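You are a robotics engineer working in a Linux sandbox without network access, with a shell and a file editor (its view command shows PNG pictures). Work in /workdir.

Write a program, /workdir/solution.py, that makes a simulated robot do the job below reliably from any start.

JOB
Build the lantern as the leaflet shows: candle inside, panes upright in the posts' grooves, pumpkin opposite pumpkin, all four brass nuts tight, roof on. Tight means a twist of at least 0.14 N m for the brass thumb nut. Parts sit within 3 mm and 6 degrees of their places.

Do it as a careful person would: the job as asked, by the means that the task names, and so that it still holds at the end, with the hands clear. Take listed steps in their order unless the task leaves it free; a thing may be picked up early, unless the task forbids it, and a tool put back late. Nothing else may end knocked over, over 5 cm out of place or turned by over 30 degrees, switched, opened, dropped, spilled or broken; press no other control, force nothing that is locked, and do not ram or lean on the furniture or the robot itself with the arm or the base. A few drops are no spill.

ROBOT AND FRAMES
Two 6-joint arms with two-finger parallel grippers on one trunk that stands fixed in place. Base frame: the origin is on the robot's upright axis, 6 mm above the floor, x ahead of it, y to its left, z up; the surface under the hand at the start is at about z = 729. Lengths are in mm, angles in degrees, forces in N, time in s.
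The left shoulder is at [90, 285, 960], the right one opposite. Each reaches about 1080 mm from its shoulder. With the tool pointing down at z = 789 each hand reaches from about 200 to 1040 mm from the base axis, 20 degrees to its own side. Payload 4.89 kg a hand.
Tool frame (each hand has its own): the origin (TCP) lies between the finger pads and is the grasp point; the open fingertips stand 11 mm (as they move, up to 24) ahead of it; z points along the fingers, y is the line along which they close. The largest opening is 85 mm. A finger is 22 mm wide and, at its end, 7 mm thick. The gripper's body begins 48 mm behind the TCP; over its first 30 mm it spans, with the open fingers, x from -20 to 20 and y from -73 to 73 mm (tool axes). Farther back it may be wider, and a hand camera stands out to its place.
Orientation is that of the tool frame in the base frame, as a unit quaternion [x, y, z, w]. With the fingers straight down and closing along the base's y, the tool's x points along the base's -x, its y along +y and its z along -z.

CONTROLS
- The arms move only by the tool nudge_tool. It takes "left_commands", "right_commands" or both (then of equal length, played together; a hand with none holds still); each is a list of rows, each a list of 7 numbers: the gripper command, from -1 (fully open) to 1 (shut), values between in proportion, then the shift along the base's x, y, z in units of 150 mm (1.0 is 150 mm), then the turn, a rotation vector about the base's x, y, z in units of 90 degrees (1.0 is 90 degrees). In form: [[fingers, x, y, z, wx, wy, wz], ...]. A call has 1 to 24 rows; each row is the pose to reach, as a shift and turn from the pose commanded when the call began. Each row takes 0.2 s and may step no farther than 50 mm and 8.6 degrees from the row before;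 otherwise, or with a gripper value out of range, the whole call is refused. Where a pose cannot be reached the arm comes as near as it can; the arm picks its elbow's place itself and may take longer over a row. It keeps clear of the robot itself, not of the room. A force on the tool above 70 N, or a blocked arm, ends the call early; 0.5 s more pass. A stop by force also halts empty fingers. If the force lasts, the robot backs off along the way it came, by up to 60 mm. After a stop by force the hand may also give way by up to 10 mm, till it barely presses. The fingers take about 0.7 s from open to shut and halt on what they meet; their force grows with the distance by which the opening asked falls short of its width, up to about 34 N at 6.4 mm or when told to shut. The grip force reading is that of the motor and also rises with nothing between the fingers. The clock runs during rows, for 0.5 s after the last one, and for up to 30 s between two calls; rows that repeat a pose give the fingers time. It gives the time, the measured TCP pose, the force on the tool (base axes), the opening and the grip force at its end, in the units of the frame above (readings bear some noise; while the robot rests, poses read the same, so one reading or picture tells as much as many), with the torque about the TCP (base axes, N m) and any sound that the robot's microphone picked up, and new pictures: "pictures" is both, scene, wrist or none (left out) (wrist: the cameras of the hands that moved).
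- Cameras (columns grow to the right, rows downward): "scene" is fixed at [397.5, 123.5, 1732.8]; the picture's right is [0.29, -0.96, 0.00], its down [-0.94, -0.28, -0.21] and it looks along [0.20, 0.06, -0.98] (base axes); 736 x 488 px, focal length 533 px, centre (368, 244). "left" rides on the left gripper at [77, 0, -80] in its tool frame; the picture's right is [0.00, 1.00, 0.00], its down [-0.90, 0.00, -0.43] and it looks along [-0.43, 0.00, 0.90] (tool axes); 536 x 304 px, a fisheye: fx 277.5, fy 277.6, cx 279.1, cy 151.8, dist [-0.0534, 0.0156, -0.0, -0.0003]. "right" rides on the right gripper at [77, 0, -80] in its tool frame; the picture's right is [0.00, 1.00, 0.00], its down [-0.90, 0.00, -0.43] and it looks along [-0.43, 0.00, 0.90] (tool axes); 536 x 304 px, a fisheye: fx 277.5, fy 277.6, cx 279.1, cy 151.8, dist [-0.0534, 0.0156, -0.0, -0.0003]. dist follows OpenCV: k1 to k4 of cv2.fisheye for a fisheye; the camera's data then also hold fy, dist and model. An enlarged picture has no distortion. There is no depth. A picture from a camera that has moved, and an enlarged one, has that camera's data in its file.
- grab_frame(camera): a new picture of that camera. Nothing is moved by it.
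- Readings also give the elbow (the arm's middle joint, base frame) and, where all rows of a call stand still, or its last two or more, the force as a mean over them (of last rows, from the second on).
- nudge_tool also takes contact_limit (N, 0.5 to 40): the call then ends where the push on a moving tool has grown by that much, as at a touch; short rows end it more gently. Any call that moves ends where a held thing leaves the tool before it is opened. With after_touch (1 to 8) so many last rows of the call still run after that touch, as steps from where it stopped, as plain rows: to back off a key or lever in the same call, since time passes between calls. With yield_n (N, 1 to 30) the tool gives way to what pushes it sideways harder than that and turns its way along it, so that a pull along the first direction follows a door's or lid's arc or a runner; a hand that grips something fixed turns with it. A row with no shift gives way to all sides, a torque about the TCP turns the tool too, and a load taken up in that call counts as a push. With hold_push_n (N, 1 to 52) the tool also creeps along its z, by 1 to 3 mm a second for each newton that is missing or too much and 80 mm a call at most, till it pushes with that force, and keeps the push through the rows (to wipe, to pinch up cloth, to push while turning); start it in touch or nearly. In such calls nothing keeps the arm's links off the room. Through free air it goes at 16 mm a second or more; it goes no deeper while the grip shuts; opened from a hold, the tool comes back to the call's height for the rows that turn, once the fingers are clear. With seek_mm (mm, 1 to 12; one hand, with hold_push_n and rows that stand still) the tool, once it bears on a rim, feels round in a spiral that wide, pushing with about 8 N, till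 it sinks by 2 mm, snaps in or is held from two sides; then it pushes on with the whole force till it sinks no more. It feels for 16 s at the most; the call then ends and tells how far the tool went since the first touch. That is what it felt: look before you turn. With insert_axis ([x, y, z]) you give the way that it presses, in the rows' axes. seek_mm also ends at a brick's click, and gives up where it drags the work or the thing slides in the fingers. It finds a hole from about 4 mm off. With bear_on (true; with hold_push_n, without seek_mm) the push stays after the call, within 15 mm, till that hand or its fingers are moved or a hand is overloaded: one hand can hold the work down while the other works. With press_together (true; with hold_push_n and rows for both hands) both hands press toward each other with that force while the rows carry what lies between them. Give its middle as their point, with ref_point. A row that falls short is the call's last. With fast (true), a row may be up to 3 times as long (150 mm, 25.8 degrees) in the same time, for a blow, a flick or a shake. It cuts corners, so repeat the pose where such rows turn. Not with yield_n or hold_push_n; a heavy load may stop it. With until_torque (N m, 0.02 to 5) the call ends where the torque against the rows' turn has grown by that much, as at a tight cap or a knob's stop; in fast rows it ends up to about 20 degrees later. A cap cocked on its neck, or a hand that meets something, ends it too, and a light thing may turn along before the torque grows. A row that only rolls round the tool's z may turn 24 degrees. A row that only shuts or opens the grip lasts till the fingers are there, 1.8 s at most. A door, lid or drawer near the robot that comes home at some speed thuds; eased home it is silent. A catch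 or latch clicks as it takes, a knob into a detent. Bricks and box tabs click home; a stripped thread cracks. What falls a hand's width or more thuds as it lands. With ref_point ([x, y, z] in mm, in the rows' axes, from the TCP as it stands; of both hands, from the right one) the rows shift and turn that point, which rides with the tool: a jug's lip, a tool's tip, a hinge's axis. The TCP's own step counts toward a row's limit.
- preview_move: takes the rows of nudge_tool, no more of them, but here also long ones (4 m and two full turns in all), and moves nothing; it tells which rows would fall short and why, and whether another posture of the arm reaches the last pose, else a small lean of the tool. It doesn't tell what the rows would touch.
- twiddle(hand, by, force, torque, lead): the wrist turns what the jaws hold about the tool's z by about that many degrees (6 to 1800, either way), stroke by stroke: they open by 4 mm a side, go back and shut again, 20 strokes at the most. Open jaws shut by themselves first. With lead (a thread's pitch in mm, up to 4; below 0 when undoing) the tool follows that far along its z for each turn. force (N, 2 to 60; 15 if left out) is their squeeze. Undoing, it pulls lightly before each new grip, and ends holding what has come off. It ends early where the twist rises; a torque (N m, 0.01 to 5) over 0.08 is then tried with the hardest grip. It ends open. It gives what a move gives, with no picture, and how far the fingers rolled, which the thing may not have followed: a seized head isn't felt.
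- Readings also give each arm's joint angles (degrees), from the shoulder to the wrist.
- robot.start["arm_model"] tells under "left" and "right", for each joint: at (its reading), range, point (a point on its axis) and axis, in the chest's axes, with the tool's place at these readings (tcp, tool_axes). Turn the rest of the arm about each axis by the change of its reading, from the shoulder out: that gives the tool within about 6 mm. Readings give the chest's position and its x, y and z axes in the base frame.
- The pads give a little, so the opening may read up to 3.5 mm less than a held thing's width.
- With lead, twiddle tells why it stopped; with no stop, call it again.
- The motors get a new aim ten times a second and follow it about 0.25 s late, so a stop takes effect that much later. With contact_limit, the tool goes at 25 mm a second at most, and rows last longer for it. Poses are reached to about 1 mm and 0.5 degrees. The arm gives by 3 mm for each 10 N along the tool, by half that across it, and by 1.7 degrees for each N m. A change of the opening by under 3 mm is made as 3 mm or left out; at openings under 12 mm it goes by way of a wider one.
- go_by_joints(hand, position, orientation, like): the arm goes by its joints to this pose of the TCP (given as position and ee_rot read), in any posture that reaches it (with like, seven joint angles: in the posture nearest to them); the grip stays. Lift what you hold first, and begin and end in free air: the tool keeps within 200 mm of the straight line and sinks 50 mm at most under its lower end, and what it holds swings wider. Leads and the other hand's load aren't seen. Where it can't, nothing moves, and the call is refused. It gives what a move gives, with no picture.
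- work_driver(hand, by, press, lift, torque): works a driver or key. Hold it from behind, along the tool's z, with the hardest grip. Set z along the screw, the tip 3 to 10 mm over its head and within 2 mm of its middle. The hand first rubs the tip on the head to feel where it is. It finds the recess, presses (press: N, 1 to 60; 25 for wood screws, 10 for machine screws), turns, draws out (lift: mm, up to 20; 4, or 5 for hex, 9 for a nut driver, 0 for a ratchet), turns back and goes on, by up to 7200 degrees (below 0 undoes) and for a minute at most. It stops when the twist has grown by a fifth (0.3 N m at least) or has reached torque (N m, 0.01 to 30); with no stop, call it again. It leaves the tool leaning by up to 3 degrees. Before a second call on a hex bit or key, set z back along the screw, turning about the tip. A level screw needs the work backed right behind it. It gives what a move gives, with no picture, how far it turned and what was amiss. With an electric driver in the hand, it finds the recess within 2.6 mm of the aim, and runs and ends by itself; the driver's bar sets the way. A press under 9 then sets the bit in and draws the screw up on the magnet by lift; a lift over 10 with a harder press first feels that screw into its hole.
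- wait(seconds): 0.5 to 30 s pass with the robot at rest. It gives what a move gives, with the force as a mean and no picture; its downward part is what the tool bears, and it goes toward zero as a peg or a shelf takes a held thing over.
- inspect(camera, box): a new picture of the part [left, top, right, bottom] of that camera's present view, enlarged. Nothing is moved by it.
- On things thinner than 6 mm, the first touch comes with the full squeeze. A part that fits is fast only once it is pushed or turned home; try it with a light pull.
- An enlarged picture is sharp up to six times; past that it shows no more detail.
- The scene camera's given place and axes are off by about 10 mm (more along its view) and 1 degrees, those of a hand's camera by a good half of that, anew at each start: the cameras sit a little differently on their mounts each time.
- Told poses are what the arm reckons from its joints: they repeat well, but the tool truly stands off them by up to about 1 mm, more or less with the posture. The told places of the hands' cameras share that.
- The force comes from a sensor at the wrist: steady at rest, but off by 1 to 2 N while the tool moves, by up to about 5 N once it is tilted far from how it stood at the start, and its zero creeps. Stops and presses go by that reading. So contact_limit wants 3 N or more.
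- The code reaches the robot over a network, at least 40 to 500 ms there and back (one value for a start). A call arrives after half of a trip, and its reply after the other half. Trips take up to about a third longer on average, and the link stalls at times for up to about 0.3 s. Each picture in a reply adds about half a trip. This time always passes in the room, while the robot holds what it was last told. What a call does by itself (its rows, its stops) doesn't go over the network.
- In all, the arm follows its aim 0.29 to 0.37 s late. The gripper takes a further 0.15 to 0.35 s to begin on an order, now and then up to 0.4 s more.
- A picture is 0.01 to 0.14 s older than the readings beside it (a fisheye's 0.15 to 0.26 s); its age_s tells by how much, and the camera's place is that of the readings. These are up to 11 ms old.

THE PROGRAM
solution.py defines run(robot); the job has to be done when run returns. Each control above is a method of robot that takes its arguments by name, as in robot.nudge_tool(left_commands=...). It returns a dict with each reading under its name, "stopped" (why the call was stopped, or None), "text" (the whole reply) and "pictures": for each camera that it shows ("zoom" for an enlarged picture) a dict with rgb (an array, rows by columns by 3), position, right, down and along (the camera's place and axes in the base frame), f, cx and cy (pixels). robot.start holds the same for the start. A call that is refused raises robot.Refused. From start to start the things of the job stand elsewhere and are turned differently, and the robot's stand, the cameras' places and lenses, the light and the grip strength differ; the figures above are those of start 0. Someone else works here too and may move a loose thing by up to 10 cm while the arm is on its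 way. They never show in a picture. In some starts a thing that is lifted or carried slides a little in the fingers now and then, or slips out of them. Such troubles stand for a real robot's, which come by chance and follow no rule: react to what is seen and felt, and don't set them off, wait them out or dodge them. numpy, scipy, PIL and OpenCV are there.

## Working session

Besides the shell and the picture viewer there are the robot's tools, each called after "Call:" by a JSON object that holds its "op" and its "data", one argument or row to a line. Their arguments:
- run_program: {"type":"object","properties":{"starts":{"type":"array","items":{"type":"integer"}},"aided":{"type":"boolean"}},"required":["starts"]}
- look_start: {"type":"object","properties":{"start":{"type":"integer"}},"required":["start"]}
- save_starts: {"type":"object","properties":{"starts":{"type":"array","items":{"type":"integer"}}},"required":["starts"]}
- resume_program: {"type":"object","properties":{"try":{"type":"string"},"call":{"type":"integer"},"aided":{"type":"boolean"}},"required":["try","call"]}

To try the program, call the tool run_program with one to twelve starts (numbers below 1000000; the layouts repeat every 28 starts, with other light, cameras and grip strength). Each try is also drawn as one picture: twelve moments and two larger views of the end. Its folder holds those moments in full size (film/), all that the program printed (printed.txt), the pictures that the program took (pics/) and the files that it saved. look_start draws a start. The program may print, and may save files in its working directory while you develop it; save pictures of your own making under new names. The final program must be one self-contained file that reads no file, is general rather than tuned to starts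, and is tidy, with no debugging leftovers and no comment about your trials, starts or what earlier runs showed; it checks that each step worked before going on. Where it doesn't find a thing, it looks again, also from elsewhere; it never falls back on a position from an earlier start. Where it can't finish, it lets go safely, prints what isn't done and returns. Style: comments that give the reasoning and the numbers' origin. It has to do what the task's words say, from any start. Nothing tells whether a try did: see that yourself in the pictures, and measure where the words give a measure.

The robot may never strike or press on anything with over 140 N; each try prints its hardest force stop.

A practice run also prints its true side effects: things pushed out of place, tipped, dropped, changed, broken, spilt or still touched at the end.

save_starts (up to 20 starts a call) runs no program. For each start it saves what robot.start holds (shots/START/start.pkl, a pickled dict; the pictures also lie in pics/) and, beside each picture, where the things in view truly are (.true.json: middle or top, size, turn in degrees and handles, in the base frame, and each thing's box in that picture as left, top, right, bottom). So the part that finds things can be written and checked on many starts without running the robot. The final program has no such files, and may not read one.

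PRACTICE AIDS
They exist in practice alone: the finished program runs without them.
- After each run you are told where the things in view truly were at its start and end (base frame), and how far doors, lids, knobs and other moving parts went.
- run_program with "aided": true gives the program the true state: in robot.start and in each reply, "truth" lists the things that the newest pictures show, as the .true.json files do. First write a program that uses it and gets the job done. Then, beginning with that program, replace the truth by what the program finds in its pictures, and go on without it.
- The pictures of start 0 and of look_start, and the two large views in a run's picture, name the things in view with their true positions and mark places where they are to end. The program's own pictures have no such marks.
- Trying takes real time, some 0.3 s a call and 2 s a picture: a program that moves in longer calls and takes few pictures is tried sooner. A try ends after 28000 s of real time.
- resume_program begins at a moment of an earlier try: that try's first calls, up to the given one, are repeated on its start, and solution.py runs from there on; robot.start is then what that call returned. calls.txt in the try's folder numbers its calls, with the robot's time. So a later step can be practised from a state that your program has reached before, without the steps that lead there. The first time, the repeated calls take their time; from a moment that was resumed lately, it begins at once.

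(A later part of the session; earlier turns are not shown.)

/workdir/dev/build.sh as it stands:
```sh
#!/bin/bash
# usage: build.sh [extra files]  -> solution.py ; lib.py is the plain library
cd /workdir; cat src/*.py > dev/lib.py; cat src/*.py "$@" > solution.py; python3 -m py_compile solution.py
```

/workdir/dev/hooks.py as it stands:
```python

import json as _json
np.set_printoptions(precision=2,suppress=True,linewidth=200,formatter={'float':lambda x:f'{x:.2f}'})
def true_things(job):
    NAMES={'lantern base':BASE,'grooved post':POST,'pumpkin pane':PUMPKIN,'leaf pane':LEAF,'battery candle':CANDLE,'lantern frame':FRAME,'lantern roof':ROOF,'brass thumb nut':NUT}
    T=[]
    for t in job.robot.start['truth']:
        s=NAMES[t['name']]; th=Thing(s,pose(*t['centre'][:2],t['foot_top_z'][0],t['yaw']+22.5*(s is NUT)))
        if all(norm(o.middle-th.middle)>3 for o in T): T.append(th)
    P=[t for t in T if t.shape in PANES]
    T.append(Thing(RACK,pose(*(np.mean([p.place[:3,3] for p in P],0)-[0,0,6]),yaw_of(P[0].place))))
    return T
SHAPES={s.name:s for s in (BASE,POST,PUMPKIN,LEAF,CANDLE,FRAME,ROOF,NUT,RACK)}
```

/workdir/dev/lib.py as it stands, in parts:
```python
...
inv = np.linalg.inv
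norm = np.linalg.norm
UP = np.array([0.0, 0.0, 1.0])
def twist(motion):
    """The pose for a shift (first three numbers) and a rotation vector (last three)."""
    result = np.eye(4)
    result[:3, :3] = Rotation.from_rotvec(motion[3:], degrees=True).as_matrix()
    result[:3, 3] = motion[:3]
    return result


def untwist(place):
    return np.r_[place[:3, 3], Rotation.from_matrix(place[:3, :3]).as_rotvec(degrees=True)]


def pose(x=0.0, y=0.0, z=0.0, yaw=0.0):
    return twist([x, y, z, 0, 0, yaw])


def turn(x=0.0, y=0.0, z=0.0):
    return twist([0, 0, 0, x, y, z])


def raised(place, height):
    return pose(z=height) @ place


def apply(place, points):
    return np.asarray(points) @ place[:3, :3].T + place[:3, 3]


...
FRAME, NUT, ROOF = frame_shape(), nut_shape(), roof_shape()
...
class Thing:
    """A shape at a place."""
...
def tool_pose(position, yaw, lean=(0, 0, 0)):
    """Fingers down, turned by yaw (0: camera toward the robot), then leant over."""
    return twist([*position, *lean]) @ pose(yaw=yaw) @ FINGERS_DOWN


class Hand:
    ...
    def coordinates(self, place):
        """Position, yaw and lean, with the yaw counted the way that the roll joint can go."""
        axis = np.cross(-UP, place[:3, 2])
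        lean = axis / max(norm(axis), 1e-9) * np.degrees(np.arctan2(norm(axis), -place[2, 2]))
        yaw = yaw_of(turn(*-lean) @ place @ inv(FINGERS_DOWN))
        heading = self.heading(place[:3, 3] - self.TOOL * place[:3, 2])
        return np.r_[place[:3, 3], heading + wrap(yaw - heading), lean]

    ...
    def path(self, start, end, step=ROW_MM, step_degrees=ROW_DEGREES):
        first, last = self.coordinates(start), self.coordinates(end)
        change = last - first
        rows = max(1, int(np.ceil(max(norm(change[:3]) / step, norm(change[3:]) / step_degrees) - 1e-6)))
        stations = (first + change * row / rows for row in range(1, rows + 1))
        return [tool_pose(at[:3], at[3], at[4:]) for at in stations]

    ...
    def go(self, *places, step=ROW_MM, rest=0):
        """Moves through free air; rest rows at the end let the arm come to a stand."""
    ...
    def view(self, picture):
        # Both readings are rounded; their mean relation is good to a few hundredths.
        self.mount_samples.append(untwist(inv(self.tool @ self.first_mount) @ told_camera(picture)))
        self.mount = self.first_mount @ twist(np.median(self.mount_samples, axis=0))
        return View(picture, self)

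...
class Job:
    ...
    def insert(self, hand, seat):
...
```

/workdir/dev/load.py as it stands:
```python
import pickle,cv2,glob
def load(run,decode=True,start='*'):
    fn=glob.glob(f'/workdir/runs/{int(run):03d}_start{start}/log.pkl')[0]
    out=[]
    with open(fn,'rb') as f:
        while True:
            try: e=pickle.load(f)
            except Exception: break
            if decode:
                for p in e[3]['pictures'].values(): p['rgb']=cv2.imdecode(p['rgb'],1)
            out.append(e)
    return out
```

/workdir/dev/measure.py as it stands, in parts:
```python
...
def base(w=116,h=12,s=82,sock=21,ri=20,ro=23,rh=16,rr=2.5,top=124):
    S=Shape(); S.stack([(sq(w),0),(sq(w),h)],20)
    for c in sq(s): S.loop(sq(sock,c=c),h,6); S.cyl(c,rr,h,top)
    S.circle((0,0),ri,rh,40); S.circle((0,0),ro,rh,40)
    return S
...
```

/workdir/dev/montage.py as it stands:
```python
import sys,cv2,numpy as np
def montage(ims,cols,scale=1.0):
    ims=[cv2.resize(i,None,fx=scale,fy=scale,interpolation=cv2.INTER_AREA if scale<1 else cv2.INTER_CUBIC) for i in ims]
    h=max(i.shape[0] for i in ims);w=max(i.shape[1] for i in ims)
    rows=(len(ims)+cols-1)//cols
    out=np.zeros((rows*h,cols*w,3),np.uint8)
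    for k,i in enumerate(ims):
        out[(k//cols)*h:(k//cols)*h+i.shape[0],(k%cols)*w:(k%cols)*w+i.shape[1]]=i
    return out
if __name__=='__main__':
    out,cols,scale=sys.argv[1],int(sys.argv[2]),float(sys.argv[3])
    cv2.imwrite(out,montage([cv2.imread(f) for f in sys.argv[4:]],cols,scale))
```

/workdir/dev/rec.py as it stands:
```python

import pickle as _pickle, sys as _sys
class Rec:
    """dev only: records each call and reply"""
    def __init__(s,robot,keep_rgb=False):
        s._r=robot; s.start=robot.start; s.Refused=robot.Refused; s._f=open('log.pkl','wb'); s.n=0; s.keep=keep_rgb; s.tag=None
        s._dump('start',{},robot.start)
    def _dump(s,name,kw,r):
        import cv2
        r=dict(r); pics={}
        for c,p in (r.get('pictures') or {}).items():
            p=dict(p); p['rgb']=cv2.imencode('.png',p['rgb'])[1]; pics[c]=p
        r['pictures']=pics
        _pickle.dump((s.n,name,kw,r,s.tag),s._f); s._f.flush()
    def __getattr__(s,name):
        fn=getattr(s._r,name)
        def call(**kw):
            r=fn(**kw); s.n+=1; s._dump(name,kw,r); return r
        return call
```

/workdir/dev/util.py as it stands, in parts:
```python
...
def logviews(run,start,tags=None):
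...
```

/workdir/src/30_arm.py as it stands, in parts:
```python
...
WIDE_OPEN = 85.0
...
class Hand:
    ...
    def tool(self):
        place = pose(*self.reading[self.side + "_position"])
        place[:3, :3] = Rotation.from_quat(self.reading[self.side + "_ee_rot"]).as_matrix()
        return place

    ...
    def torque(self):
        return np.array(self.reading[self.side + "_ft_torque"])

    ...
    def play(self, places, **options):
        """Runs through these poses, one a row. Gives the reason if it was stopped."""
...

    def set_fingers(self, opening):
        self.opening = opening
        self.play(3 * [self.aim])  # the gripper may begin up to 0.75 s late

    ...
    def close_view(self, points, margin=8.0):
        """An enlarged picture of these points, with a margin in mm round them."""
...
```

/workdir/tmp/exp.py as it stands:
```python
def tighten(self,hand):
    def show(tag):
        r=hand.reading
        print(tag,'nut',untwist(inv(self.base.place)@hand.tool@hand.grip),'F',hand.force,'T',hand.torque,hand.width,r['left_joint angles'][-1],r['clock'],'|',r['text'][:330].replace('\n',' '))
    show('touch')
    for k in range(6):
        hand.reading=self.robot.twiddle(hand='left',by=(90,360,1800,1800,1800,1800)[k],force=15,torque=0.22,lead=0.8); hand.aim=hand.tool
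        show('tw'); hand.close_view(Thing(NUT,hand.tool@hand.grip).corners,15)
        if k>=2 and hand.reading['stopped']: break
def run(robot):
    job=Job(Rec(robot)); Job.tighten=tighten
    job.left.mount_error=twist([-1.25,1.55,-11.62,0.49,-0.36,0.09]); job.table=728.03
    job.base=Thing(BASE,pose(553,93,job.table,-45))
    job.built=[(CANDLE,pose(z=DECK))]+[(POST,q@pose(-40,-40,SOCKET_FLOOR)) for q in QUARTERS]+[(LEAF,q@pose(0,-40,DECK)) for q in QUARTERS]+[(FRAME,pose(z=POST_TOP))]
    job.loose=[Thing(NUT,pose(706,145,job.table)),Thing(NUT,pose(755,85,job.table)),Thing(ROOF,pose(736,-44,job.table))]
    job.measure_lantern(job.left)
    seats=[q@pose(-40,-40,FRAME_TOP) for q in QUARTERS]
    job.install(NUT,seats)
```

```bash
cd /workdir && cat >> dev/hooks.py <<'E'
def resumed_job(robot,run):
    """a Job whose hands were set up from the earlier try's true start"""
    rec=Rec.__new__(Rec); now=robot.start
    robot.start=_pickle.load(open(f'/workdir/runs/{run}/log.pkl','rb'))[3]
    for p in robot.start['pictures'].values(): p['rgb']=cv2.imdecode(p['rgb'],1)
    job=Job(Rec(robot)); r=job.robot.wait(seconds=0.5)
    for h in (job.left,job.right): h.reading=r; h.aim=h.tool; h.opening=min(85,h.width)
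    return job
E
sed -i "s/job=Job(Rec(robot)); Job/job=resumed_job(robot,'009_start0'); Job/" tmp/exp.py; dev/build.sh dev/rec.py dev/hooks.py tmp/exp.py
```

```text
(no output)
```

Call:
{"op": "resume_program", "data": {
  "try": "009_start0",
  "call": 294,
  "aided": true
}}

```text
start 0: the program ran to its end; ended at 716 s after 33 calls; force stops 0; side effects: none; picture: runs/011_start0/film.png
truly, at the start (base frame, mm): lantern base middle [554.0, 93.0, 791.0], turned -45.0 degrees; grooved post middle [491.0, 405.0, 774.0], turned -82.0 degrees; grooved post middle [585.0, 523.0, 774.0], turned 22.0 degrees; grooved post middle [757.0, 448.0, 774.0], turned -89.0 degrees; grooved post middle [706.0, 506.0, 774.0], turned 177.0 degrees; pumpkin pane middle [579.0, 304.0, 778.0], turned -127.0 degrees; leaf pane middle [544.0, 330.0, 778.0], turned -127.0 degrees; pumpkin pane middle [614.0, 277.0, 778.0], turned -127.0 degrees; leaf pane middle [649.0, 250.0, 778.0], turned -127.0 degrees; battery candle middle [694.0, 26.0, 759.0], turned 180.0 degrees; lantern frame middle [621.0, -90.0, 734.0], turned -6.0 degrees; lantern roof middle [736.0, -44.0, 749.0], turned 88.0 degrees; brass thumb nut middle [706.0, 145.0, 738.0], turned -146.0 degrees; brass thumb nut middle [369.0, -21.0, 738.0], turned -86.0 degrees; brass thumb nut middle [570.0, -184.0, 738.0], turned 92.0 degrees; brass thumb nut middle [755.0, 85.0, 738.0], turned -169.0 degrees
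truly, at the end (base frame, mm): lantern base middle [527.0, 50.0, 791.0], turned -97.0 degrees; grooved post middle [572.0, 85.0, 788.0], turned 173.0 degrees; grooved post middle [482.0, 15.0, 788.0], turned -9.0 degrees; grooved post middle [492.0, 95.0, 788.0], turned -97.0 degrees; grooved post middle [561.0, 5.0, 788.0], turned 83.0 degrees; pumpkin pane middle [567.0, 46.0, 789.0], turned 83.0 degrees; leaf pane middle [531.0, 90.0, 789.0], turned 173.0 degrees; pumpkin pane middle [488.0, 55.0, 789.0], turned 83.0 degrees; leaf pane middle [522.0, 9.0, 789.0], turned 173.0 degrees; battery candle middle [528.0, 51.0, 777.0], turned 133.0 degrees; lantern frame middle [528.0, 49.0, 838.0], turned -97.0 degrees; lantern roof middle [736.0, -44.0, 749.0], turned 88.0 degrees; brass thumb nut middle [493.0, 95.0, 853.0], turned -173.0 degrees; brass thumb nut middle [369.0, -21.0, 738.0], turned -86.0 degrees; brass thumb nut middle [570.0, -184.0, 738.0], turned 92.0 degrees; brass thumb nut middle [755.0, 85.0, 738.0], turned -169.0 degrees
06]
  load 0.85 [0.09 -0.14 -0.06 -0.08 -0.25 -0.04] foot [0.03 -0.11 0.06] 19.6
  lowered [-0.03 0.90 5.67 -0.16 -0.06 -0.06] [-0.20 0.20 0.40] [0.03 0.01 0.00] stopped in row 9 (left hand): the force on the tool changed 
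touch nut [-40.90 -40.03 120.17 -0.08 -0.17 89.94] F [-0.20 0.20 0.40] T [0.03 0.01 0.00] 19.6 22.5 538.0 | clock: 538.0 left_position: [494.9, 93.5, 875.6] left_ee_rot: [0.001, 1.0, -0.002, 0.002] left_ft_force: [-0.2, 0.2, 0.4] left_ft_torque: [0.03, 0.01, 0.0] left_width: 19.6 left_grasp_force: 33.8 left_joint angles: [22.6, 16.9, 0.0, 112.6, 129.7, 89.9, 22.5] left_elbow: [170.9, 366.2, 1366.9] right_position: [359.8, -599.2, 1100
tw nut [-40.82 -39.99 119.97 0.16 -0.17 -0.10] F [0.40 -0.73 0.09] T [0.07 0.05 -0.01] 29.0 -67.5 546.1 | clock: 546.1 left_position: [495.0, 93.4, 875.4] left_ee_rot: [0.708, 0.706, 0.0, 0.001] left_ft_force: [0.5, -0.6, 0.3] left_mean force: [0.4, -0.73, 0.09] left_ft_torque: [0.07, 0.05, -0.01] left_width: 29.0 left_grasp_force: 0.0 left_joint angles: [22.6, 17.0, 0.0, 112.5, 129.6, 90.0, -67.5] left_elbow: [172.0, 366.1, 1366.0]
tw nut [-40.85 -39.70 119.17 -0.41 -0.40 0.14] F [0.38 -0.44 -0.07] T [0.05 0.04 -0.03] 29.0 -67.6 577.0 | clock: 577.0 left_position: [495.3, 93.9, 874.6] left_ee_rot: [0.707, 0.708, -0.005, 0.003] left_ft_force: [0.6, -0.5, 0.3] left_mean force: [0.38, -0.44, -0.07] left_ft_torque: [0.05, 0.04, -0.03] left_width: 29.0 left_grasp_force: 0.1 left_joint angles: [22.3, 17.0, 0.0, 112.7, 129.7, 89.3, -67.6] left_elbow: [172.0, 366.1, 13
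tw nut [-42.03 -41.00 116.37 -0.16 0.46 -79.50] F [0.24 -0.25 -0.18] T [0.05 -0.01 -0.02] 29.0 -146.7 641.9 | clock: 641.9 left_position: [493.6, 93.3, 871.8] left_ee_rot: [0.996, 0.091, -0.002, -0.005] left_ft_force: [0.1, -0.4, -0.5] left_mean force: [0.24, -0.25, -0.18] left_ft_torque: [0.05, -0.01, -0.02] left_width: 29.0 left_grasp_force: 0.0 left_joint angles: [22.9, 17.4, 0.0, 112.3, 129.3, 90.4, -146.7] left_elbow: [175.0, 364.1
tw nut [-43.06 -40.71 116.27 0.91 0.17 72.57] F [0.02 -0.35 0.29] T [0.05 -0.04 -0.02] 29.0 5.5 711.7 | clock: 711.7 left_position: [493.0, 94.1, 871.7] left_ee_rot: [0.152, 0.988, 0.006, -0.001] left_ft_force: [-0.1, -0.4, 0.1] left_mean force: [0.02, -0.35, 0.29] left_ft_torque: [0.05, -0.04, -0.02] left_width: 29.0 left_grasp_force: 0.1 left_joint angles: [22.9, 17.3, 0.0, 112.6, 129.6, 90.6, 5.5] left_elbow: [174.0, 363.8, 136
  lantern 0.14 [-2.54 7.32 0.28]
  sits 0.21 [-0.70 1.60 -1.19 0.73 -0.81 -7.37] 715.1
```

```bash
cd /workdir; head -9 runs/011_start0/printed.txt | cut -c1-200; cat > tmp/a.py <<'E'
import sys,time; sys.path.insert(0,'/workdir/dev')
from util import *
L=load(11)
ims=[]
for n,name,kw,r,tag in L:
    if name=='twiddle': print(n,kw,r['stopped'],'|',r['text'].split('chest axes')[1][60:])
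    if name=='inspect':
        ims.append(r['pictures']['zoom']['rgb'][...,::-1]); print(n,[(t['name'],t['centre'],t['yaw'],t['foot_top_z'],{k:v for k,v in t.items() if k not in('name','centre','yaw','foot_top_z','size')}) for t in r.get('truth',[]) if 'nut' in t['name'] and t['centre'][2]>800])
cv2.imwrite('tmp/m1.png',montage([ims[i] for i in (3,4,6,7,8,9,10,11)],4,.7))
E
python3 tmp/a.py
```

```text
  lantern 0.66 [-0.15 -0.48 0.50]
found nut 0.9 [706.08 144.39 728.64 -0.00 0.00 11.58]
  again 0.93 [-0.36 0.28 0.50 0.00 0.00 0.07]
  settle [-0.07 0.41 -0.37] [0.11 -0.04 -0.12] [-0.17 0.31 -0.67] [0.03 0.11 -0.12] [-0.37 0.41 -0.57] [-0.00 -0.00 -0.12] [-0.07 0.71 -0.27] [-0.00 -0.00 -0.12] [0.03 0.21 -0.17] [-0.00 -0.00 -0.12]
  width 19.6 force [0.14 -0.21 -0.15] [0.04 0.11 0.27 0.00 -0.00 0.12]
  gripped 0.75 [-0.01 -0.04 -0.13 -0.15 0.07 -0.02]
  load 0.86 [0.05 -0.06 -0.01 -0.08 -0.29 -0.02] foot [0.09 -0.03 0.01] 19.6
  lantern 0.83 [-0.24 -0.25 -0.54]
  settle [0.24 -0.13 -0.23] [0.04 -0.16 0.06]
2 []
4 []
6 []
13 []
17 [('brass thumb nut', [497.0, 93.0, 892.0], -112.0, [882.0, 901.0], {'tilt': 0})]
18 [('brass thumb nut', [497.0, 93.0, 892.0], -112.0, [882.0, 901.0], {'tilt': 0})]
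20 [('brass thumb nut', [496.0, 93.0, 865.0], -112.0, [856.0, 875.0], {'tilt': 0})]
22 {'hand': 'left', 'by': 90, 'force': 15, 'torque': 0.22, 'lead': 0.8} None | s rolled: 90.0
strokes: 2
23 [('brass thumb nut', [495.0, 93.0, 857.0], 158.0, [848.0, 867.0], {'tilt': 0})]
24 {'hand': 'left', 'by': 360, 'force': 15, 'torque': 0.22, 'lead': 0.8} None | s rolled: 360.0
strokes: 3
25 [('brass thumb nut', [495.0, 93.0, 857.0], 158.0, [847.0, 866.0], {'tilt': 0})]
26 {'hand': 'left', 'by': 1800, 'force': 15, 'torque': 0.22, 'lead': 0.8} None | s rolled: 980.0
strokes: 6
27 [('brass thumb nut', [493.0, 94.0, 854.0], -101.0, [845.0, 864.0], {'tilt': 0})]
28 {'hand': 'left', 'by': 1800, 'force': 15, 'torque': 0.22, 'lead': 0.8} the twist at the wrist rose to the torque asked for | s rolled: 747.0
strokes: 7
stopped: the twist at the wrist rose to the torque asked for
29 [('brass thumb nut', [493.0, 95.0, 853.0], -173.0, [843.0, 862.0], {'tilt': 0})]
32 [('brass thumb nut', [493.0, 95.0, 853.0], -173.0, [843.0, 862.0], {'tilt': 0})]
33 [('brass thumb nut', [493.0, 95.0, 853.0], -173.0, [843.0, 862.0], {'tilt': 0})]
```

View /workdir/tmp/m1.png

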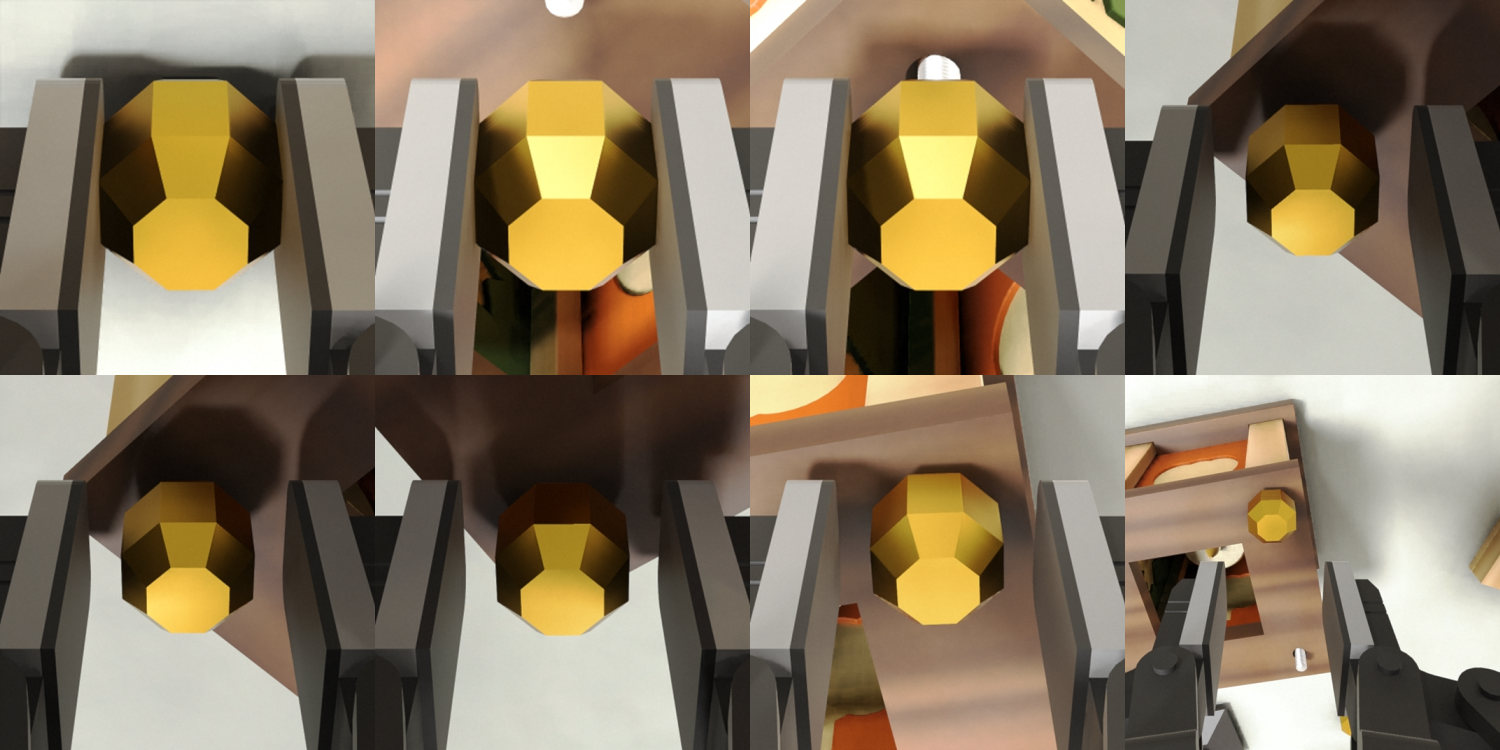

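```bash
cd /workdir && python3 - <<'E'
s=open('/workdir/src/30_arm.py').read()
s=s.replace('''    def set_fingers(self''','''    def roll(self, degrees, step=23.0, **options):
        """Turns the tool about the upright, counterclockwise from above."""
        angles = np.linspace(0, degrees, int(abs(degrees) / step) + 2)[1:]
        rows = [[1 - 2 * self.opening / WIDE_OPEN, 0, 0, 0, 0, 0, angle / 90] for angle in angles]
        self.reading = self.robot.nudge_tool(**{self.side + "_commands": rows}, **options)
        self.aim = self.tool if self.reading["stopped"] else self.aim @ turn(z=-degrees)
        return self.reading["stopped"]

    def set_fingers(self''')
open('/workdir/src/30_arm.py','w').write(s)
s=open('/workdir/tmp/exp.py').read()
s='''def tighten(self,hand):
    def show(tag):
        r=hand.reading; u=untwist(inv(self.base.place)@hand.tool@hand.grip)
        print(tag,u[:3],'F',hand.force,'Tz',hand.torque[2],hand.width,r['left_joint angles'][-1],r['clock'],'|',(r['stopped'] or '')[:200],r.get('sound',''))
    j6=lambda: hand.reading['left_joint angles'][-1]
    def look():
        v=hand.close_view(Thing(NUT,hand.tool@hand.grip).corners,15); 
        print('   ',[(t['name'][:9],t['centre'],t['yaw'],t['foot_top_z']) for t in self.robot.last.get('truth',[]) if t['centre'][2]>830])
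    def regrip():
        hand.set_fingers(30); hand.roll(160-j6()); hand.set_fingers(0)
    show('touch')
    for k in range(6):
        hand.play([raised(hand.aim,-0.4 if k==0 else -0.71)])
        hand.roll(-160-j6(),until_torque=0.08); show('fast')
        regrip()
    look()
    hand.play([raised(hand.aim,-2.5),raised(hand.aim,-5)]+2*[raised(hand.aim,-5)]); show('press')
    for k in range(12):
        if j6()<-150:
            hand.play([raised(hand.aim,4.3)]); regrip(); hand.play([raised(hand.aim,-2.5),raised(hand.aim,-5)]+2*[raised(hand.aim,-5)]); show('press')
        st=hand.roll(-80,step=4,until_torque=0.06); show('slow')
        if st: break
    look()
    hand.play([raised(hand.aim,4.3)]); show('up'); regrip(); show('regrip'); hand.play([raised(hand.aim,-2.5),raised(hand.aim,-5)]+2*[raised(hand.aim,-7)]); show('press')
    for k in range(14):
        hand.roll(-5); show('step')
    look()
    hand.play([raised(hand.aim,6)]); show('up')
'''+s[s.index('def run'):]
open('/workdir/tmp/exp.py','w').write(s)
s=open('/workdir/dev/rec.py').read().replace("s.n+=1;","s.n+=1; s.last=r;"); open('/workdir/dev/rec.py','w').write(s)
E
dev/build.sh dev/rec.py dev/hooks.py tmp/exp.py
```

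```text
(no output)
```

Call:
{"op": "resume_program", "data": {
  "try": "009_start0",
  "call": 294,
  "aided": true
}}

```text
start 0: the program ran to its end; ended at 679 s after 86 calls; force stops 0; side effects: none; picture: runs/012_start0/film.png
truly, at the start (base frame, mm): lantern base middle [554.0, 93.0, 791.0], turned -45.0 degrees; grooved post middle [491.0, 405.0, 774.0], turned -82.0 degrees; grooved post middle [585.0, 523.0, 774.0], turned 22.0 degrees; grooved post middle [757.0, 448.0, 774.0], turned -89.0 degrees; grooved post middle [706.0, 506.0, 774.0], turned 177.0 degrees; pumpkin pane middle [579.0, 304.0, 778.0], turned -127.0 degrees; leaf pane middle [544.0, 330.0, 778.0], turned -127.0 degrees; pumpkin pane middle [614.0, 277.0, 778.0], turned -127.0 degrees; leaf pane middle [649.0, 250.0, 778.0], turned -127.0 degrees; battery candle middle [694.0, 26.0, 759.0], turned 180.0 degrees; lantern frame middle [621.0, -90.0, 734.0], turned -6.0 degrees; lantern roof middle [736.0, -44.0, 749.0], turned 88.0 degrees; brass thumb nut middle [706.0, 145.0, 738.0], turned -146.0 degrees; brass thumb nut middle [369.0, -21.0, 738.0], turned -86.0 degrees; brass thumb nut middle [570.0, -184.0, 738.0], turned 92.0 degrees; brass thumb nut middle [755.0, 85.0, 738.0], turned -169.0 degrees
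truly, at the end (base frame, mm): lantern base middle [550.0, 91.0, 791.0], turned -48.0 degrees; grooved post middle [552.0, 148.0, 788.0], turned -138.0 degrees; grooved post middle [547.0, 34.0, 788.0], turned 41.0 degrees; grooved post middle [493.0, 94.0, 788.0], turned -48.0 degrees; grooved post middle [606.0, 88.0, 788.0], turned 133.0 degrees; pumpkin pane middle [579.0, 118.0, 789.0], turned 132.0 degrees; leaf pane middle [522.0, 121.0, 789.0], turned -138.0 degrees; pumpkin pane middle [520.0, 65.0, 789.0], turned 132.0 degrees; leaf pane middle [577.0, 61.0, 789.0], turned -138.0 degrees; battery candle middle [550.0, 92.0, 777.0], turned -178.0 degrees; lantern frame middle [551.0, 91.0, 838.0], turned -47.0 degrees; lantern roof middle [736.0, -44.0, 749.0], turned 88.0 degrees; brass thumb nut middle [493.0, 94.0, 853.0], turned -124.0 degrees; brass thumb nut middle [369.0, -21.0, 738.0], turned -86.0 degrees; brass thumb nut middle [570.0, -184.0, 738.0], turned 92.0 degrees; brass thumb nut middle [755.0, 85.0, 738.0], turned -169.0 degrees
53.0, 94.0, 838.0], -44.0, [833.0, 843.0]), ('brass thu', [496.0, 94.0, 854.0], -95.0, [844.0, 863.0])]
press [-39.76 -39.78 115.31] F [-2.51 1.75 11.91] Tz 0.01 19.6 160.4 612.5 |  
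slow [-39.96 -40.38 115.11] F [-3.10 1.90 12.40] Tz 0.0 19.6 80.3 617.6 |  
slow [-40.37 -40.10 114.91] F [-2.50 1.80 12.20] Tz 0.01 19.6 0.1 622.7 |  
slow [-39.88 -39.42 114.71] F [-2.00 1.40 9.90] Tz -0.01 19.6 -80.0 627.8 |  
slow [-39.19 -39.40 114.81] F [-1.50 -1.50 9.70] Tz 0.01 19.6 -159.8 632.9 |  
press [-39.69 -39.60 114.81] F [-3.27 1.23 11.69] Tz 0.0 19.6 160.1 643.3 |  
slow [-39.55 -39.86 114.71] F [-0.30 -0.70 0.90] Tz -0.08 19.6 121.3 646.9 | stopped in row 11 (left hand): the torque grew by the amount asked; the commanded pose is now the measured one 
    [('lantern f', [554.0, 93.0, 838.0], -45.0, [833.0, 843.0]), ('brass thu', [497.0, 93.0, 853.0], -94.0, [843.0, 862.0])]
up [-39.77 -40.06 116.71] F [0.20 0.20 -5.20] Tz 0.0 19.6 121.5 648.3 |  
regrip [-39.93 -40.04 118.51] F [-1.05 -0.79 -0.15] Tz -0.04 19.9 160.1 654.4 |  
press [-39.86 -40.11 118.31] F [-7.00 1.00 17.10] Tz -0.01 19.9 160.1 656.1 |  
step [-39.81 -40.28 118.31] F [-7.90 0.90 17.20] Tz 0.07 19.9 155.5 657.2 |  
step [-39.74 -40.37 118.31] F [-7.40 0.50 17.00] Tz 0.09 19.9 150.6 658.3 |  
step [-39.36 -40.74 118.31] F [-7.30 0.30 17.30] Tz 0.12 19.9 145.7 659.4 |  
step [-39.12 -40.91 117.91] F [-6.90 0.00 14.60] Tz 0.17 19.9 140.6 660.5 |  
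step [-39.10 -40.90 117.21] F [-5.70 -3.20 13.30] Tz 0.14 19.9 135.5 661.6 |  
step [-39.13 -40.99 116.21] F [-4.90 -2.50 11.80] Tz 0.1 19.9 130.4 662.7 |  
step [-39.26 -41.15 115.71] F [-5.00 -2.90 11.20] Tz 0.08 19.6 125.6 663.8 |  
step [-39.31 -41.25 115.51] F [-4.40 -3.00 9.80] Tz 0.13 19.6 120.4 664.9 |  
step [-39.61 -41.33 115.21] F [-4.70 -3.20 9.20] Tz 0.12 19.6 115.6 666.0 |  
step [-39.72 -41.43 114.81] F [-5.00 -0.70 7.90] Tz 0.19 19.6 110.7 667.1 |  
step [-39.87 -41.43 114.61] F [-7.50 -1.10 8.60] Tz 0.21 19.6 105.8 668.1 |  
step [-40.03 -41.39 114.51] F [-5.20 -0.50 8.20] Tz 0.24 19.6 101.0 669.2 |  
step [-40.25 -40.75 114.31] F [-4.90 -0.50 7.60] Tz 0.23 19.6 95.8 670.3 |  
step [-40.49 -40.74 114.11] F [-5.60 -0.40 7.90] Tz 0.26 19.6 90.9 671.4 |  
    [('lantern f', [554.0, 94.0, 838.0], -46.0, [833.0, 843.0]), ('brass thu', [496.0, 95.0, 853.0], -123.0, [843.0, 862.0])]
up [-40.05 -40.12 117.41] F [0.50 0.30 -0.10] Tz 0.0 19.6 90.4 673.7 |  
  lantern 0.48 [-2.34 -1.42 0.00]
  sits 0.92 [-0.15 0.21 1.19 -0.03 -0.04 -11.62] 678.5
```

```bash
cd /workdir; sed -n 11,30p runs/012_start0/printed.txt | cut -c1-330
```

```text
  lowered [0.03 0.29 4.81 0.08 0.14 0.17] [0.20 -0.60 0.50] [0.07 0.04 -0.01] stopped in row 10 (left hand): the force on the tool changed
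touch [-40.29 -39.97 119.31] F [0.20 -0.60 0.50] Tz -0.01 19.6 22.6 532.5 | stopped in row 10 (left hand): the force on the tool changed by as much as was asked; the commanded pose now lies on the row's line, as far along as the tool got 
fast [-40.04 -39.67 118.91] F [-0.30 -0.80 -0.30] Tz 0.02 19.6 -160.0 536.2 |  
fast [-39.86 -39.63 117.91] F [0.40 -0.90 0.20] Tz 0.0 19.6 -159.9 549.0 |  
fast [-39.79 -39.57 117.51] F [0.20 -0.30 0.20] Tz -0.01 19.6 -160.2 562.7 |  
fast [-39.79 -39.42 116.41] F [0.00 -0.60 0.20] Tz 0.0 19.6 -160.0 576.1 |  
fast [-39.83 -39.61 115.81] F [0.10 -0.20 -0.10] Tz 0.01 19.9 -159.8 589.8 |  
fast [-39.90 -39.67 115.21] F [-0.10 0.10 0.30] Tz 0.01 19.9 -160.2 603.3 |  
    [('lantern f', [553.0, 94.0, 838.0], -44.0, [833.0, 843.0]), ('brass thu', [496.0, 94.0, 854.0], -95.0, [844.0, 863.0])]
press [-39.76 -39.78 115.31] F [-2.51 1.75 11.91] Tz 0.01 19.6 160.4 612.5 |  
slow [-39.96 -40.38 115.11] F [-3.10 1.90 12.40] Tz 0.0 19.6 80.3 617.6 |  
slow [-40.37 -40.10 114.91] F [-2.50 1.80 12.20] Tz 0.01 19.6 0.1 622.7 |  
slow [-39.88 -39.42 114.71] F [-2.00 1.40 9.90] Tz -0.01 19.6 -80.0 627.8 |  
slow [-39.19 -39.40 114.81] F [-1.50 -1.50 9.70] Tz 0.01 19.6 -159.8 632.9 |  
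press [-39.69 -39.60 114.81] F [-3.27 1.23 11.69] Tz 0.0 19.6 160.1 643.3 |  
slow [-39.55 -39.86 114.71] F [-0.30 -0.70 0.90] Tz -0.08 19.6 121.3 646.9 | stopped in row 11 (left hand): the torque grew by the amount asked; the commanded pose is now the measured one 
    [('lantern f', [554.0, 93.0, 838.0], -45.0, [833.0, 843.0]), ('brass thu', [497.0, 93.0, 853.0], -94.0, [843.0, 862.0])]
up [-39.77 -40.06 116.71] F [0.20 0.20 -5.20] Tz 0.0 19.6 121.5 648.3 |  
regrip [-39.93 -40.04 118.51] F [-1.05 -0.79 -0.15] Tz -0.04 19.9 160.1 654.4 |  
press [-39.86 -40.11 118.31] F [-7.00 1.00 17.10] Tz -0.01 19.9 160.1 656.1 |  
```

```bash
cd /workdir && cat > dev/joints.py <<'E'
import sys,time; sys.path.insert(0,'/workdir/dev')
from util import *
def analyse(run,start='*',side='left'):
    L=load(run,False,start); st=L[0][3]; M=st['arm_model'][side]
    C=np.eye(4); C[:3,:3]=np.array(st['chest axes']).T; C[:3,3]=st['chest position']
    def jac(q):
        T=C.copy(); S=[]
        for a0,p,ax,qi in zip(M['at'],M['point'],M['axis'],q):
            S.append((apply(T,p),T[:3,:3]@ax)); T=T@pose(*p)@turn(*np.array(ax)*(qi-a0))@inv(pose(*p))
        tcp=apply(T,M['tcp'])
        return np.array([np.r_[np.cross(ax,tcp-p)*np.pi/180,ax] for p,ax in S]).T[:,[0,1,3,4,5,6]]
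    def tool(r):
        p=pose(*r[side+'_position']); p[:3,:3]=Rotation.from_quat(r[side+'_ee_rot']).as_matrix(); return p
    d=lambda a,b: np.r_[(a-b)[:3,3],untwist(a@inv(b))[3:]]
    aim=tool(st); out=[]; valid=True
    for n,name,kw,r,tag in L[1:]:
        if name!='nudge_tool' or side+'_commands' not in kw: continue
        P=[aim]
        for row in kw[side+'_commands']:
            p=turn(*np.array(row[4:])*90)@aim; p[:3,3]=aim[:3,3]+np.array(row[1:4])*150; P.append(p)
        aim=P[-1]
        if r['stopped']: aim=tool(r); out.append((n,None,None,None)); continue
        last=[p for p in P if norm(d(p,aim))>1e-6]
        J=inv(jac(r[side+'_joint angles']))
        out.append((n,J@d(aim,last[-1]) if last else np.zeros(6),J@d(tool(r),aim),d(tool(r),aim)))
    return out
if __name__=='__main__':
    for n,step,e,c in analyse(sys.argv[1])[int(sys.argv[2]):int(sys.argv[3])]:
        print(n,'stop' if step is None else f'step {step} err {e} cart {c}')
E
python3 dev/joints.py 9 14 62
```

```text
30 step [ 0.    2.77  1.48  4.25  0.   -0.  ] err [-0.08 -0.07  0.13  0.04 -0.11 -0.04] cart [-0.24  0.7  -0.1  -0.1   0.06  0.04]
32 step [ 0.01  0.92  0.21  1.13 -0.    1.32] err [ 0.08  0.02 -0.02 -0.12  0.24 -0.  ] cart [-0.53  0.22 -0.35  0.27  0.02 -0.08]
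33 step [ 0.29 -0.08  0.96  1.69  0.23  0.89] err [ 0.02  0.05 -0.11 -0.3   0.13  0.19] cart [-0.43  0.52 -0.35  0.21  0.18  0.18]
34 step [0.17 0.33 0.14 1.28 0.24 0.77] err [ 0.1   0.02 -0.02 -0.12  0.24  0.28] cart [-0.73 -0.08 -0.35  0.27  0.02  0.18]
35 step [-0.14  0.08  0.65  1.54  0.24  0.46] err [ 0.07 -0.04  0.11  0.05  0.12  0.25] cart [-0.83 -0.18 -0.15  0.11 -0.03  0.18]
36 step [-0.01 -0.33  1.47  1.95  0.24  0.59] err [ 0.04 -0.06  0.08  0.01  0.12  0.12] cart [-0.53  0.12  0.15  0.11 -0.03  0.07]
37 step [ 0.29 -0.08  0.96  1.69  0.24  0.89] err [ 0.04 -0.03  0.02 -0.02  0.12  0.21] cart [-0.23  0.12  0.15  0.11 -0.03  0.18]
38 step [0. 0. 0. 0. 0. 0.] err [ 0.03 -0.04 -0.   -0.06  0.12  0.11] cart [-0.13  0.12  0.45  0.11 -0.03  0.07]
40 step [-0.   -0.48 -0.16 -0.64 -0.    0.  ] err [ 0.03 -0.01  0.04  0.02  0.12  0.1 ] cart [-0.23  0.22 -0.15  0.11 -0.03  0.07]
41 step [ 0.   -1.01 -1.61 -2.62 -0.   -0.  ] err [ 0.02 -0.04  0.04 -0.01  0.12  0.2 ] cart [-0.23  0.32  0.13  0.11 -0.03  0.18]
42 step [-0.21 -3.13  4.39  1.25  0.02  0.73] err [ 0.   -0.06  0.15  0.16 -0.    0.06] cart [-0.38  0.11 -0.2  -0.03 -0.07  0.06]
45 step [-0.    1.48  0.39  1.87 -0.   -0.  ] err [-0.07 -0.08  0.23  0.35 -0.12  0.  ] cart [-0.23  0.3  -0.1  -0.18 -0.14  0.08]
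46 step [0.4  0.11 0.75 1.66 0.3  1.  ] err [-0.06 -0.03  0.17  0.22 -0.    0.02] cart [-0.23  0.7  -0.4  -0.03 -0.07  0.08]
47 step [0.25 0.46 0.13 1.38 0.3  0.85] err [-0.1  -0.04  0.21  0.25 -0.12 -0.03] cart [-0.33  0.7  -0.5  -0.14 -0.03  0.08]
48 step [-0.14  0.23  0.54  1.57  0.3   0.45] err [-0.14 -0.11  0.23  0.19 -0.23 -0.17] cart [-0.53  0.6   0.   -0.24  0.01 -0.03]
49 step [ 0.   -0.12  1.17  1.84  0.3   0.6 ] err [ 0.02 -0.05  0.07 -0.02  0.12 -0.12] cart [-0.43  0.5   0.1   0.12 -0.01 -0.14]
50 step [0.4  0.11 0.75 1.65 0.3  1.  ] err [ 0.05 -0.07  0.19  0.22  0.23  0.02] cart [-0.63  0.7  -0.2   0.18 -0.16 -0.03]
52 stop
53 step [0. 0. 0. 0. 0. 0.] err [-0.  0. -0. -0. -0.  0.] cart [ 0.  0.  0. -0. -0.  0.]
54 step [ 0.   -1.36 -1.42 -2.78  0.   -0.  ] err [-0.01  0.02 -0.03 -0.   -0.   -0.01] cart [ 0.2   0.   -0.03 -0.   -0.    0.  ]
57 step [-6.18 -1.7   1.97  0.25 -0.02 -0.59] err [-0.07 -0.03  0.06 -0.01 -0.11 -0.07] cart [-0.3  -0.1  -0.23 -0.11  0.    0.  ]
59 step [0.   3.3  1.54 4.84 0.   0.  ] err [-0.01  0.13 -0.08 -0.05 -0.   -0.01] cart [ 0.32  0.17 -0.48 -0.03  0.09  0.  ]
61 step [ 0.    1.58  0.46  2.04 -0.    0.08] err [ 0.04  0.07 -0.21 -0.32  0.02  0.2 ] cart [ 0.46 -0.08  0.09 -0.03  0.18  0.17]
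62 step [0.5  0.18 0.82 1.68 0.51 1.1 ] err [ 0.04  0.06 -0.19 -0.31  0.02  0.2 ] cart [ 0.36 -0.08  0.09 -0.03  0.18  0.17]
63 step [0.67 0.65 0.16 1.49 0.51 1.27] err [ 0.02  0.09 -0.18 -0.27  0.02  0.19] cart [ 0.36  0.02 -0.11 -0.03  0.18  0.17]
64 step [0.1  0.64 0.19 1.5  0.51 0.7 ] err [-0.07  0.03 -0.09 -0.18 -0.23 -0.02] cart [ 0.36 -0.38 -0.01 -0.25  0.05  0.05]
65 step [-0.07  0.17  0.84  1.69  0.51  0.54] err [-0.01  0.05 -0.08 -0.13 -0.12  0.04] cart [ 0.26 -0.38 -0.11 -0.14  0.06  0.05]
66 step [0.5  0.18 0.82 1.68 0.51 1.1 ] err [-0.01 -0.   -0.04 -0.13 -0.12  0.04] cart [-0.04 -0.48 -0.01 -0.14  0.06  0.05]
67 step [0. 0. 0. 0. 0. 0.] err [-0.04 -0.04 -0.01 -0.14 -0.12  0.01] cart [-0.24 -0.28  0.09 -0.14  0.06  0.05]
69 step [-0.   -0.87 -0.34 -1.22  0.   -0.  ] err [-0.02  0.05 -0.08 -0.12 -0.12  0.03] cart [ 0.26 -0.28 -0.11 -0.14  0.06  0.05]
70 step [ 0.   -1.53 -2.16 -3.69  0.   -0.  ] err [-0.02  0.1  -0.12 -0.23 -0.09  0.04] cart [ 0.06 -0.28 -0.16 -0.15  0.17  0.05]
71 step [ 2.67  2.54 -3.2  -0.68 -0.05 -3.15] err [-0.02  0.02  0.07  0.08 -0.15  0.26] cart [-0.21 -0.34 -0.64 -0.13  0.05  0.28]
74 step [-0.    0.93  1.04  1.97  0.   -0.06] err [-0.05  0.01 -0.03 -0.04 -0.14 -0.11] cart [ 0.15 -0.21  0.06 -0.14  0.05 -0.06]
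75 step [ 0.37 -0.2   1.    1.62  0.23  0.98] err [-0.   -0.04  0.06  0.13 -0.05  0.04] cart [ 0.05 -0.21  0.16 -0.07 -0.1   0.04]
76 step [0.26 0.26 0.39 1.48 0.22 0.86] err [-0.    0.07 -0.12 -0.16 -0.02 -0.17] cart [ 0.15 -0.11 -0.04  0.01  0.12 -0.17]
77 step [-0.17  0.01  0.72  1.55  0.22  0.43] err [-0.13  0.17 -0.34 -0.54 -0.21  0.02] cart [ 0.55  0.19  0.06 -0.11  0.42  0.15]
78 step [-0.06 -0.46  1.33  1.69  0.22  0.55] err [-0.08  0.2  -0.37 -0.53 -0.22  0.07] cart [ 0.55 -0.31 -0.04 -0.11  0.42  0.15]
79 step [ 0.37 -0.2   1.    1.62  0.22  0.97] err [-0.09  0.21 -0.37 -0.54 -0.21  0.06] cart [ 0.65 -0.21 -0.04 -0.11  0.42  0.15]
81 stop
82 step [0. 0. 0. 0. 0. 0.] err [-0.01 -0.02  0.   -0.01  0.   -0.01] cart [ 0.   0.1  0.1  0.  -0.   0. ]
83 step [ 0.   -1.38 -1.39 -2.77  0.    0.  ] err [ 0.01 -0.13  0.24  0.34 -0.03  0.05] cart [-0.4  -0.1  -0.03 -0.09 -0.21  0.04]
86 step [-2.7   2.94 -4.28 -1.25  0.03  2.82] err [-0.08 -0.05  0.21  0.35 -0.17 -0.42] cart [ 0.1   0.2  -0.43 -0.11 -0.23 -0.34]
88 step [0.   1.8  1.17 2.96 0.   0.  ] err [-0.02 -0.06  0.18  0.35 -0.05 -0.12] cart [ 0.25  0.13  0.02  0.   -0.24 -0.09]
90 step [-0.    0.85  0.32  1.17 -0.    0.04] err [ 0.01 -0.1   0.3   0.46 -0.05 -0.27] cart [-0.26 -0.38 -0.19  0.01 -0.26 -0.28]
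91 step [ 0.29 -0.18  1.12  1.65  0.46  0.89] err [ 0.01 -0.1   0.3   0.59  0.04 -0.16] cart [ 0.24  0.12  0.11  0.13 -0.38 -0.17]
92 step [0.38 0.28 0.25 1.25 0.46 0.97] err [-0.    0.01  0.19  0.46 -0.05 -0.17] cart [ 0.34 -0.08 -0.69  0.01 -0.26 -0.17]
93 step [0.03 0.3  0.21 1.23 0.46 0.63] err [ 0.06  0.04 -0.1  -0.11  0.14  0.01] cart [ 0.14 -0.08  0.01  0.12  0.08 -0.05]
94 step [0. 0. 0. 0. 0. 0.] err [ 0.07  0.03 -0.1  -0.12  0.14  0.01] cart [ 0.14 -0.18  0.11  0.12  0.08 -0.05]
```

```bash
cd /workdir && cat > tmp/a.py <<'E'
import sys,time; sys.path.insert(0,'/workdir/dev')
from util import *
vs=logviews(9,0); S=np.array(vs[0].hand.mount_samples); H=vs[0].hand
D=np.array([untwist(H.first_mount@twist(s)@inv(H.mount)) for s in S]); print('tool reading vs camera reading, at TCP: std',D.std(0), 'max',abs(D).max(0))
print(vs[20].picture['position'],vs[20].picture['along'])
import joints
L=load(9,False); A={n:(st,e,c) for n,st,e,c in joints.analyse(9)}
R={n:r for n,_,_,r,_ in L}
E=[]
for v in vs:
    if v.n-1 in A and A[v.n-1][0] is not None:
        H.reading=R[v.n-1]; t=H.tool; d=np.r_[(v.tool-t)[:3,3],untwist(v.tool@inv(t))[3:]]
        E.append(np.r_[A[v.n-1][2],A[v.n-1][2]+d]); 
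        if len(E)%4==0: print(v.n,E[-1][:6],E[-1][6:])
print(np.sqrt((np.array(E)**2).mean(0)))
E
python3 tmp/a.py
```

```text
tool reading vs camera reading, at TCP: std [0.15 0.16 0.17 0.04 0.05 0.05] max [0.38 0.46 0.42 0.1  0.11 0.11]
[ 497.9  146.6 1002.8] [ 0.31 -0.3  -0.9 ]
9 [-0.21 -0.23 -0.27 -0.04  0.07 -0.13] [-0.19 -0.39 -0.33 -0.04  0.06 -0.12]
17 [-0.42  0.42 -0.03 -0.11  0.09 -0.03] [-0.67  0.65 -0.02 -0.15  0.12  0.04]
25 [-0.07 -0.1   0.13  0.07 -0.09  0.05] [ 0.03 -0.19  0.27  0.02 -0.11  0.05]
39 [-0.13  0.12  0.45  0.11 -0.03  0.07] [-0.11  0.15  0.38  0.13  0.04  0.07]
58 [-0.3  -0.1  -0.23 -0.11  0.    0.  ] [-0.06  0.01 -0.13 -0.03 -0.02 -0.05]
80 [ 0.65 -0.21 -0.04 -0.11  0.42  0.15] [ 0.28 -0.12 -0.17 -0.07  0.35  0.19]
95 [ 0.14 -0.18  0.11  0.12  0.08 -0.05] [ 0.35 -0.24  0.09  0.12  0.03 -0.11]
114 [ 0.    0.1  -0.03  0.11  0.   -0.23] [-0.16  0.3  -0.03  0.17 -0.02 -0.2 ]
131 [ 0.35  0.12  0.25 -0.16  0.08 -0.04] [ 0.23  0.09 -0.1  -0.14  0.12 -0.08]
145 [ 0.01  0.04  0.03  0.1  -0.05  0.04] [-0.17 -0.05  0.33  0.09 -0.08  0.05]
164 [-0.6   0.6  -0.63  0.34 -0.11  0.11] [-0.65  0.61 -0.52  0.35 -0.1   0.07]
186 [-0.38  0.22 -0.04  0.21 -0.09  0.25] [-0.47  0.37  0.05  0.16 -0.12  0.24]
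203 [-0.42 -0.13  0.29  0.06 -0.1   0.02] [-0.34 -0.06  0.22  0.01 -0.06  0.05]
219 [-0.2   0.    0.17  0.    0.   -0.  ] [-0.33 -0.17  0.41  0.03  0.02 -0.03]
237 [-0.45  0.36 -0.16  0.04 -0.38 -0.2 ] [-0.46  0.5   0.09 -0.02 -0.34 -0.13]
254 [-0.37  0.63  0.19 -0.2   0.16  0.11] [-0.39  0.46 -0.08 -0.1   0.15  0.04]
273 [ 0.    0.4   0.17  0.11 -0.23 -0.11] [-0.    0.11 -0.08  0.04 -0.21 -0.06]
289 [ 0.14  0.05 -0.03  0.06 -0.02 -0.02] [ 0.12  0.17  0.2  -0.02  0.04 -0.05]
[0.36 0.31 0.27 0.15 0.15 0.13 0.38 0.32 0.25 0.13 0.15 0.12]
```

```bash
cd /workdir && cp tmp/exp.py tmp/exp_nut.py; cat > tmp/exp.py <<'E'
def run(robot):
    job=Job(Rec(robot)); h=job.left; R=job.right
    R.go(tool_pose(R.shoulder+[300,-180,140],0))
    rng=np.random.default_rng(0); out={}
    for base in (tool_pose([560,120,980],30),tool_pose([720,300,980],-50)):
        h.go(base)
        rad=base[:3,3]-h.shoulder; rad[2]=0; rad/=norm(rad); tan=np.cross(UP,rad)
        for rep in range(7):
          for name in ('direct','up5','tan+up','tan+up rot2','big','slowdown'):
            t=pose(*rng.uniform(-.7,.7,2))@base
            a={'direct':t,'up5':raised(t,5),'tan+up':pose(*(3*tan+4*UP))@t,'tan+up rot2':pose(*(3*tan+4*UP))@t@turn(2,2,2),'big':pose(*(10*tan+10*UP+5*rad))@t,'slowdown':t}[name]
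            rows=[a,a,t,t,t] if name!='slowdown' else [raised(t,k) for k in (6,6,5,4,3,2,1,0,0)]
            h.play(rows)
            v=h.view(job.robot.inspect(camera='left',box=[250,130,290,170])['pictures']['zoom'])
            out.setdefault((int(base[0,3]),name),[]).append((v,t))
    for k,L in out.items():
        E=np.array([np.r_[(v.tool-t)[:3,3],untwist(v.tool@inv(t))[3:],apply(v.tool-t,[0,0,80])[:2]] for v,t in L])
        print(k,'mean',E.mean(0),'std',E.std(0))
    h.go(tool_pose([560,120,1000],120)); h.play(h.path(h.aim,tool_pose([560,120,1000],-170),step_degrees=23)); print(h.coordinates(h.tool),h.reading['stopped'])
E
dev/build.sh dev/rec.py dev/hooks.py tmp/exp.py
```

```text
(no output)
```

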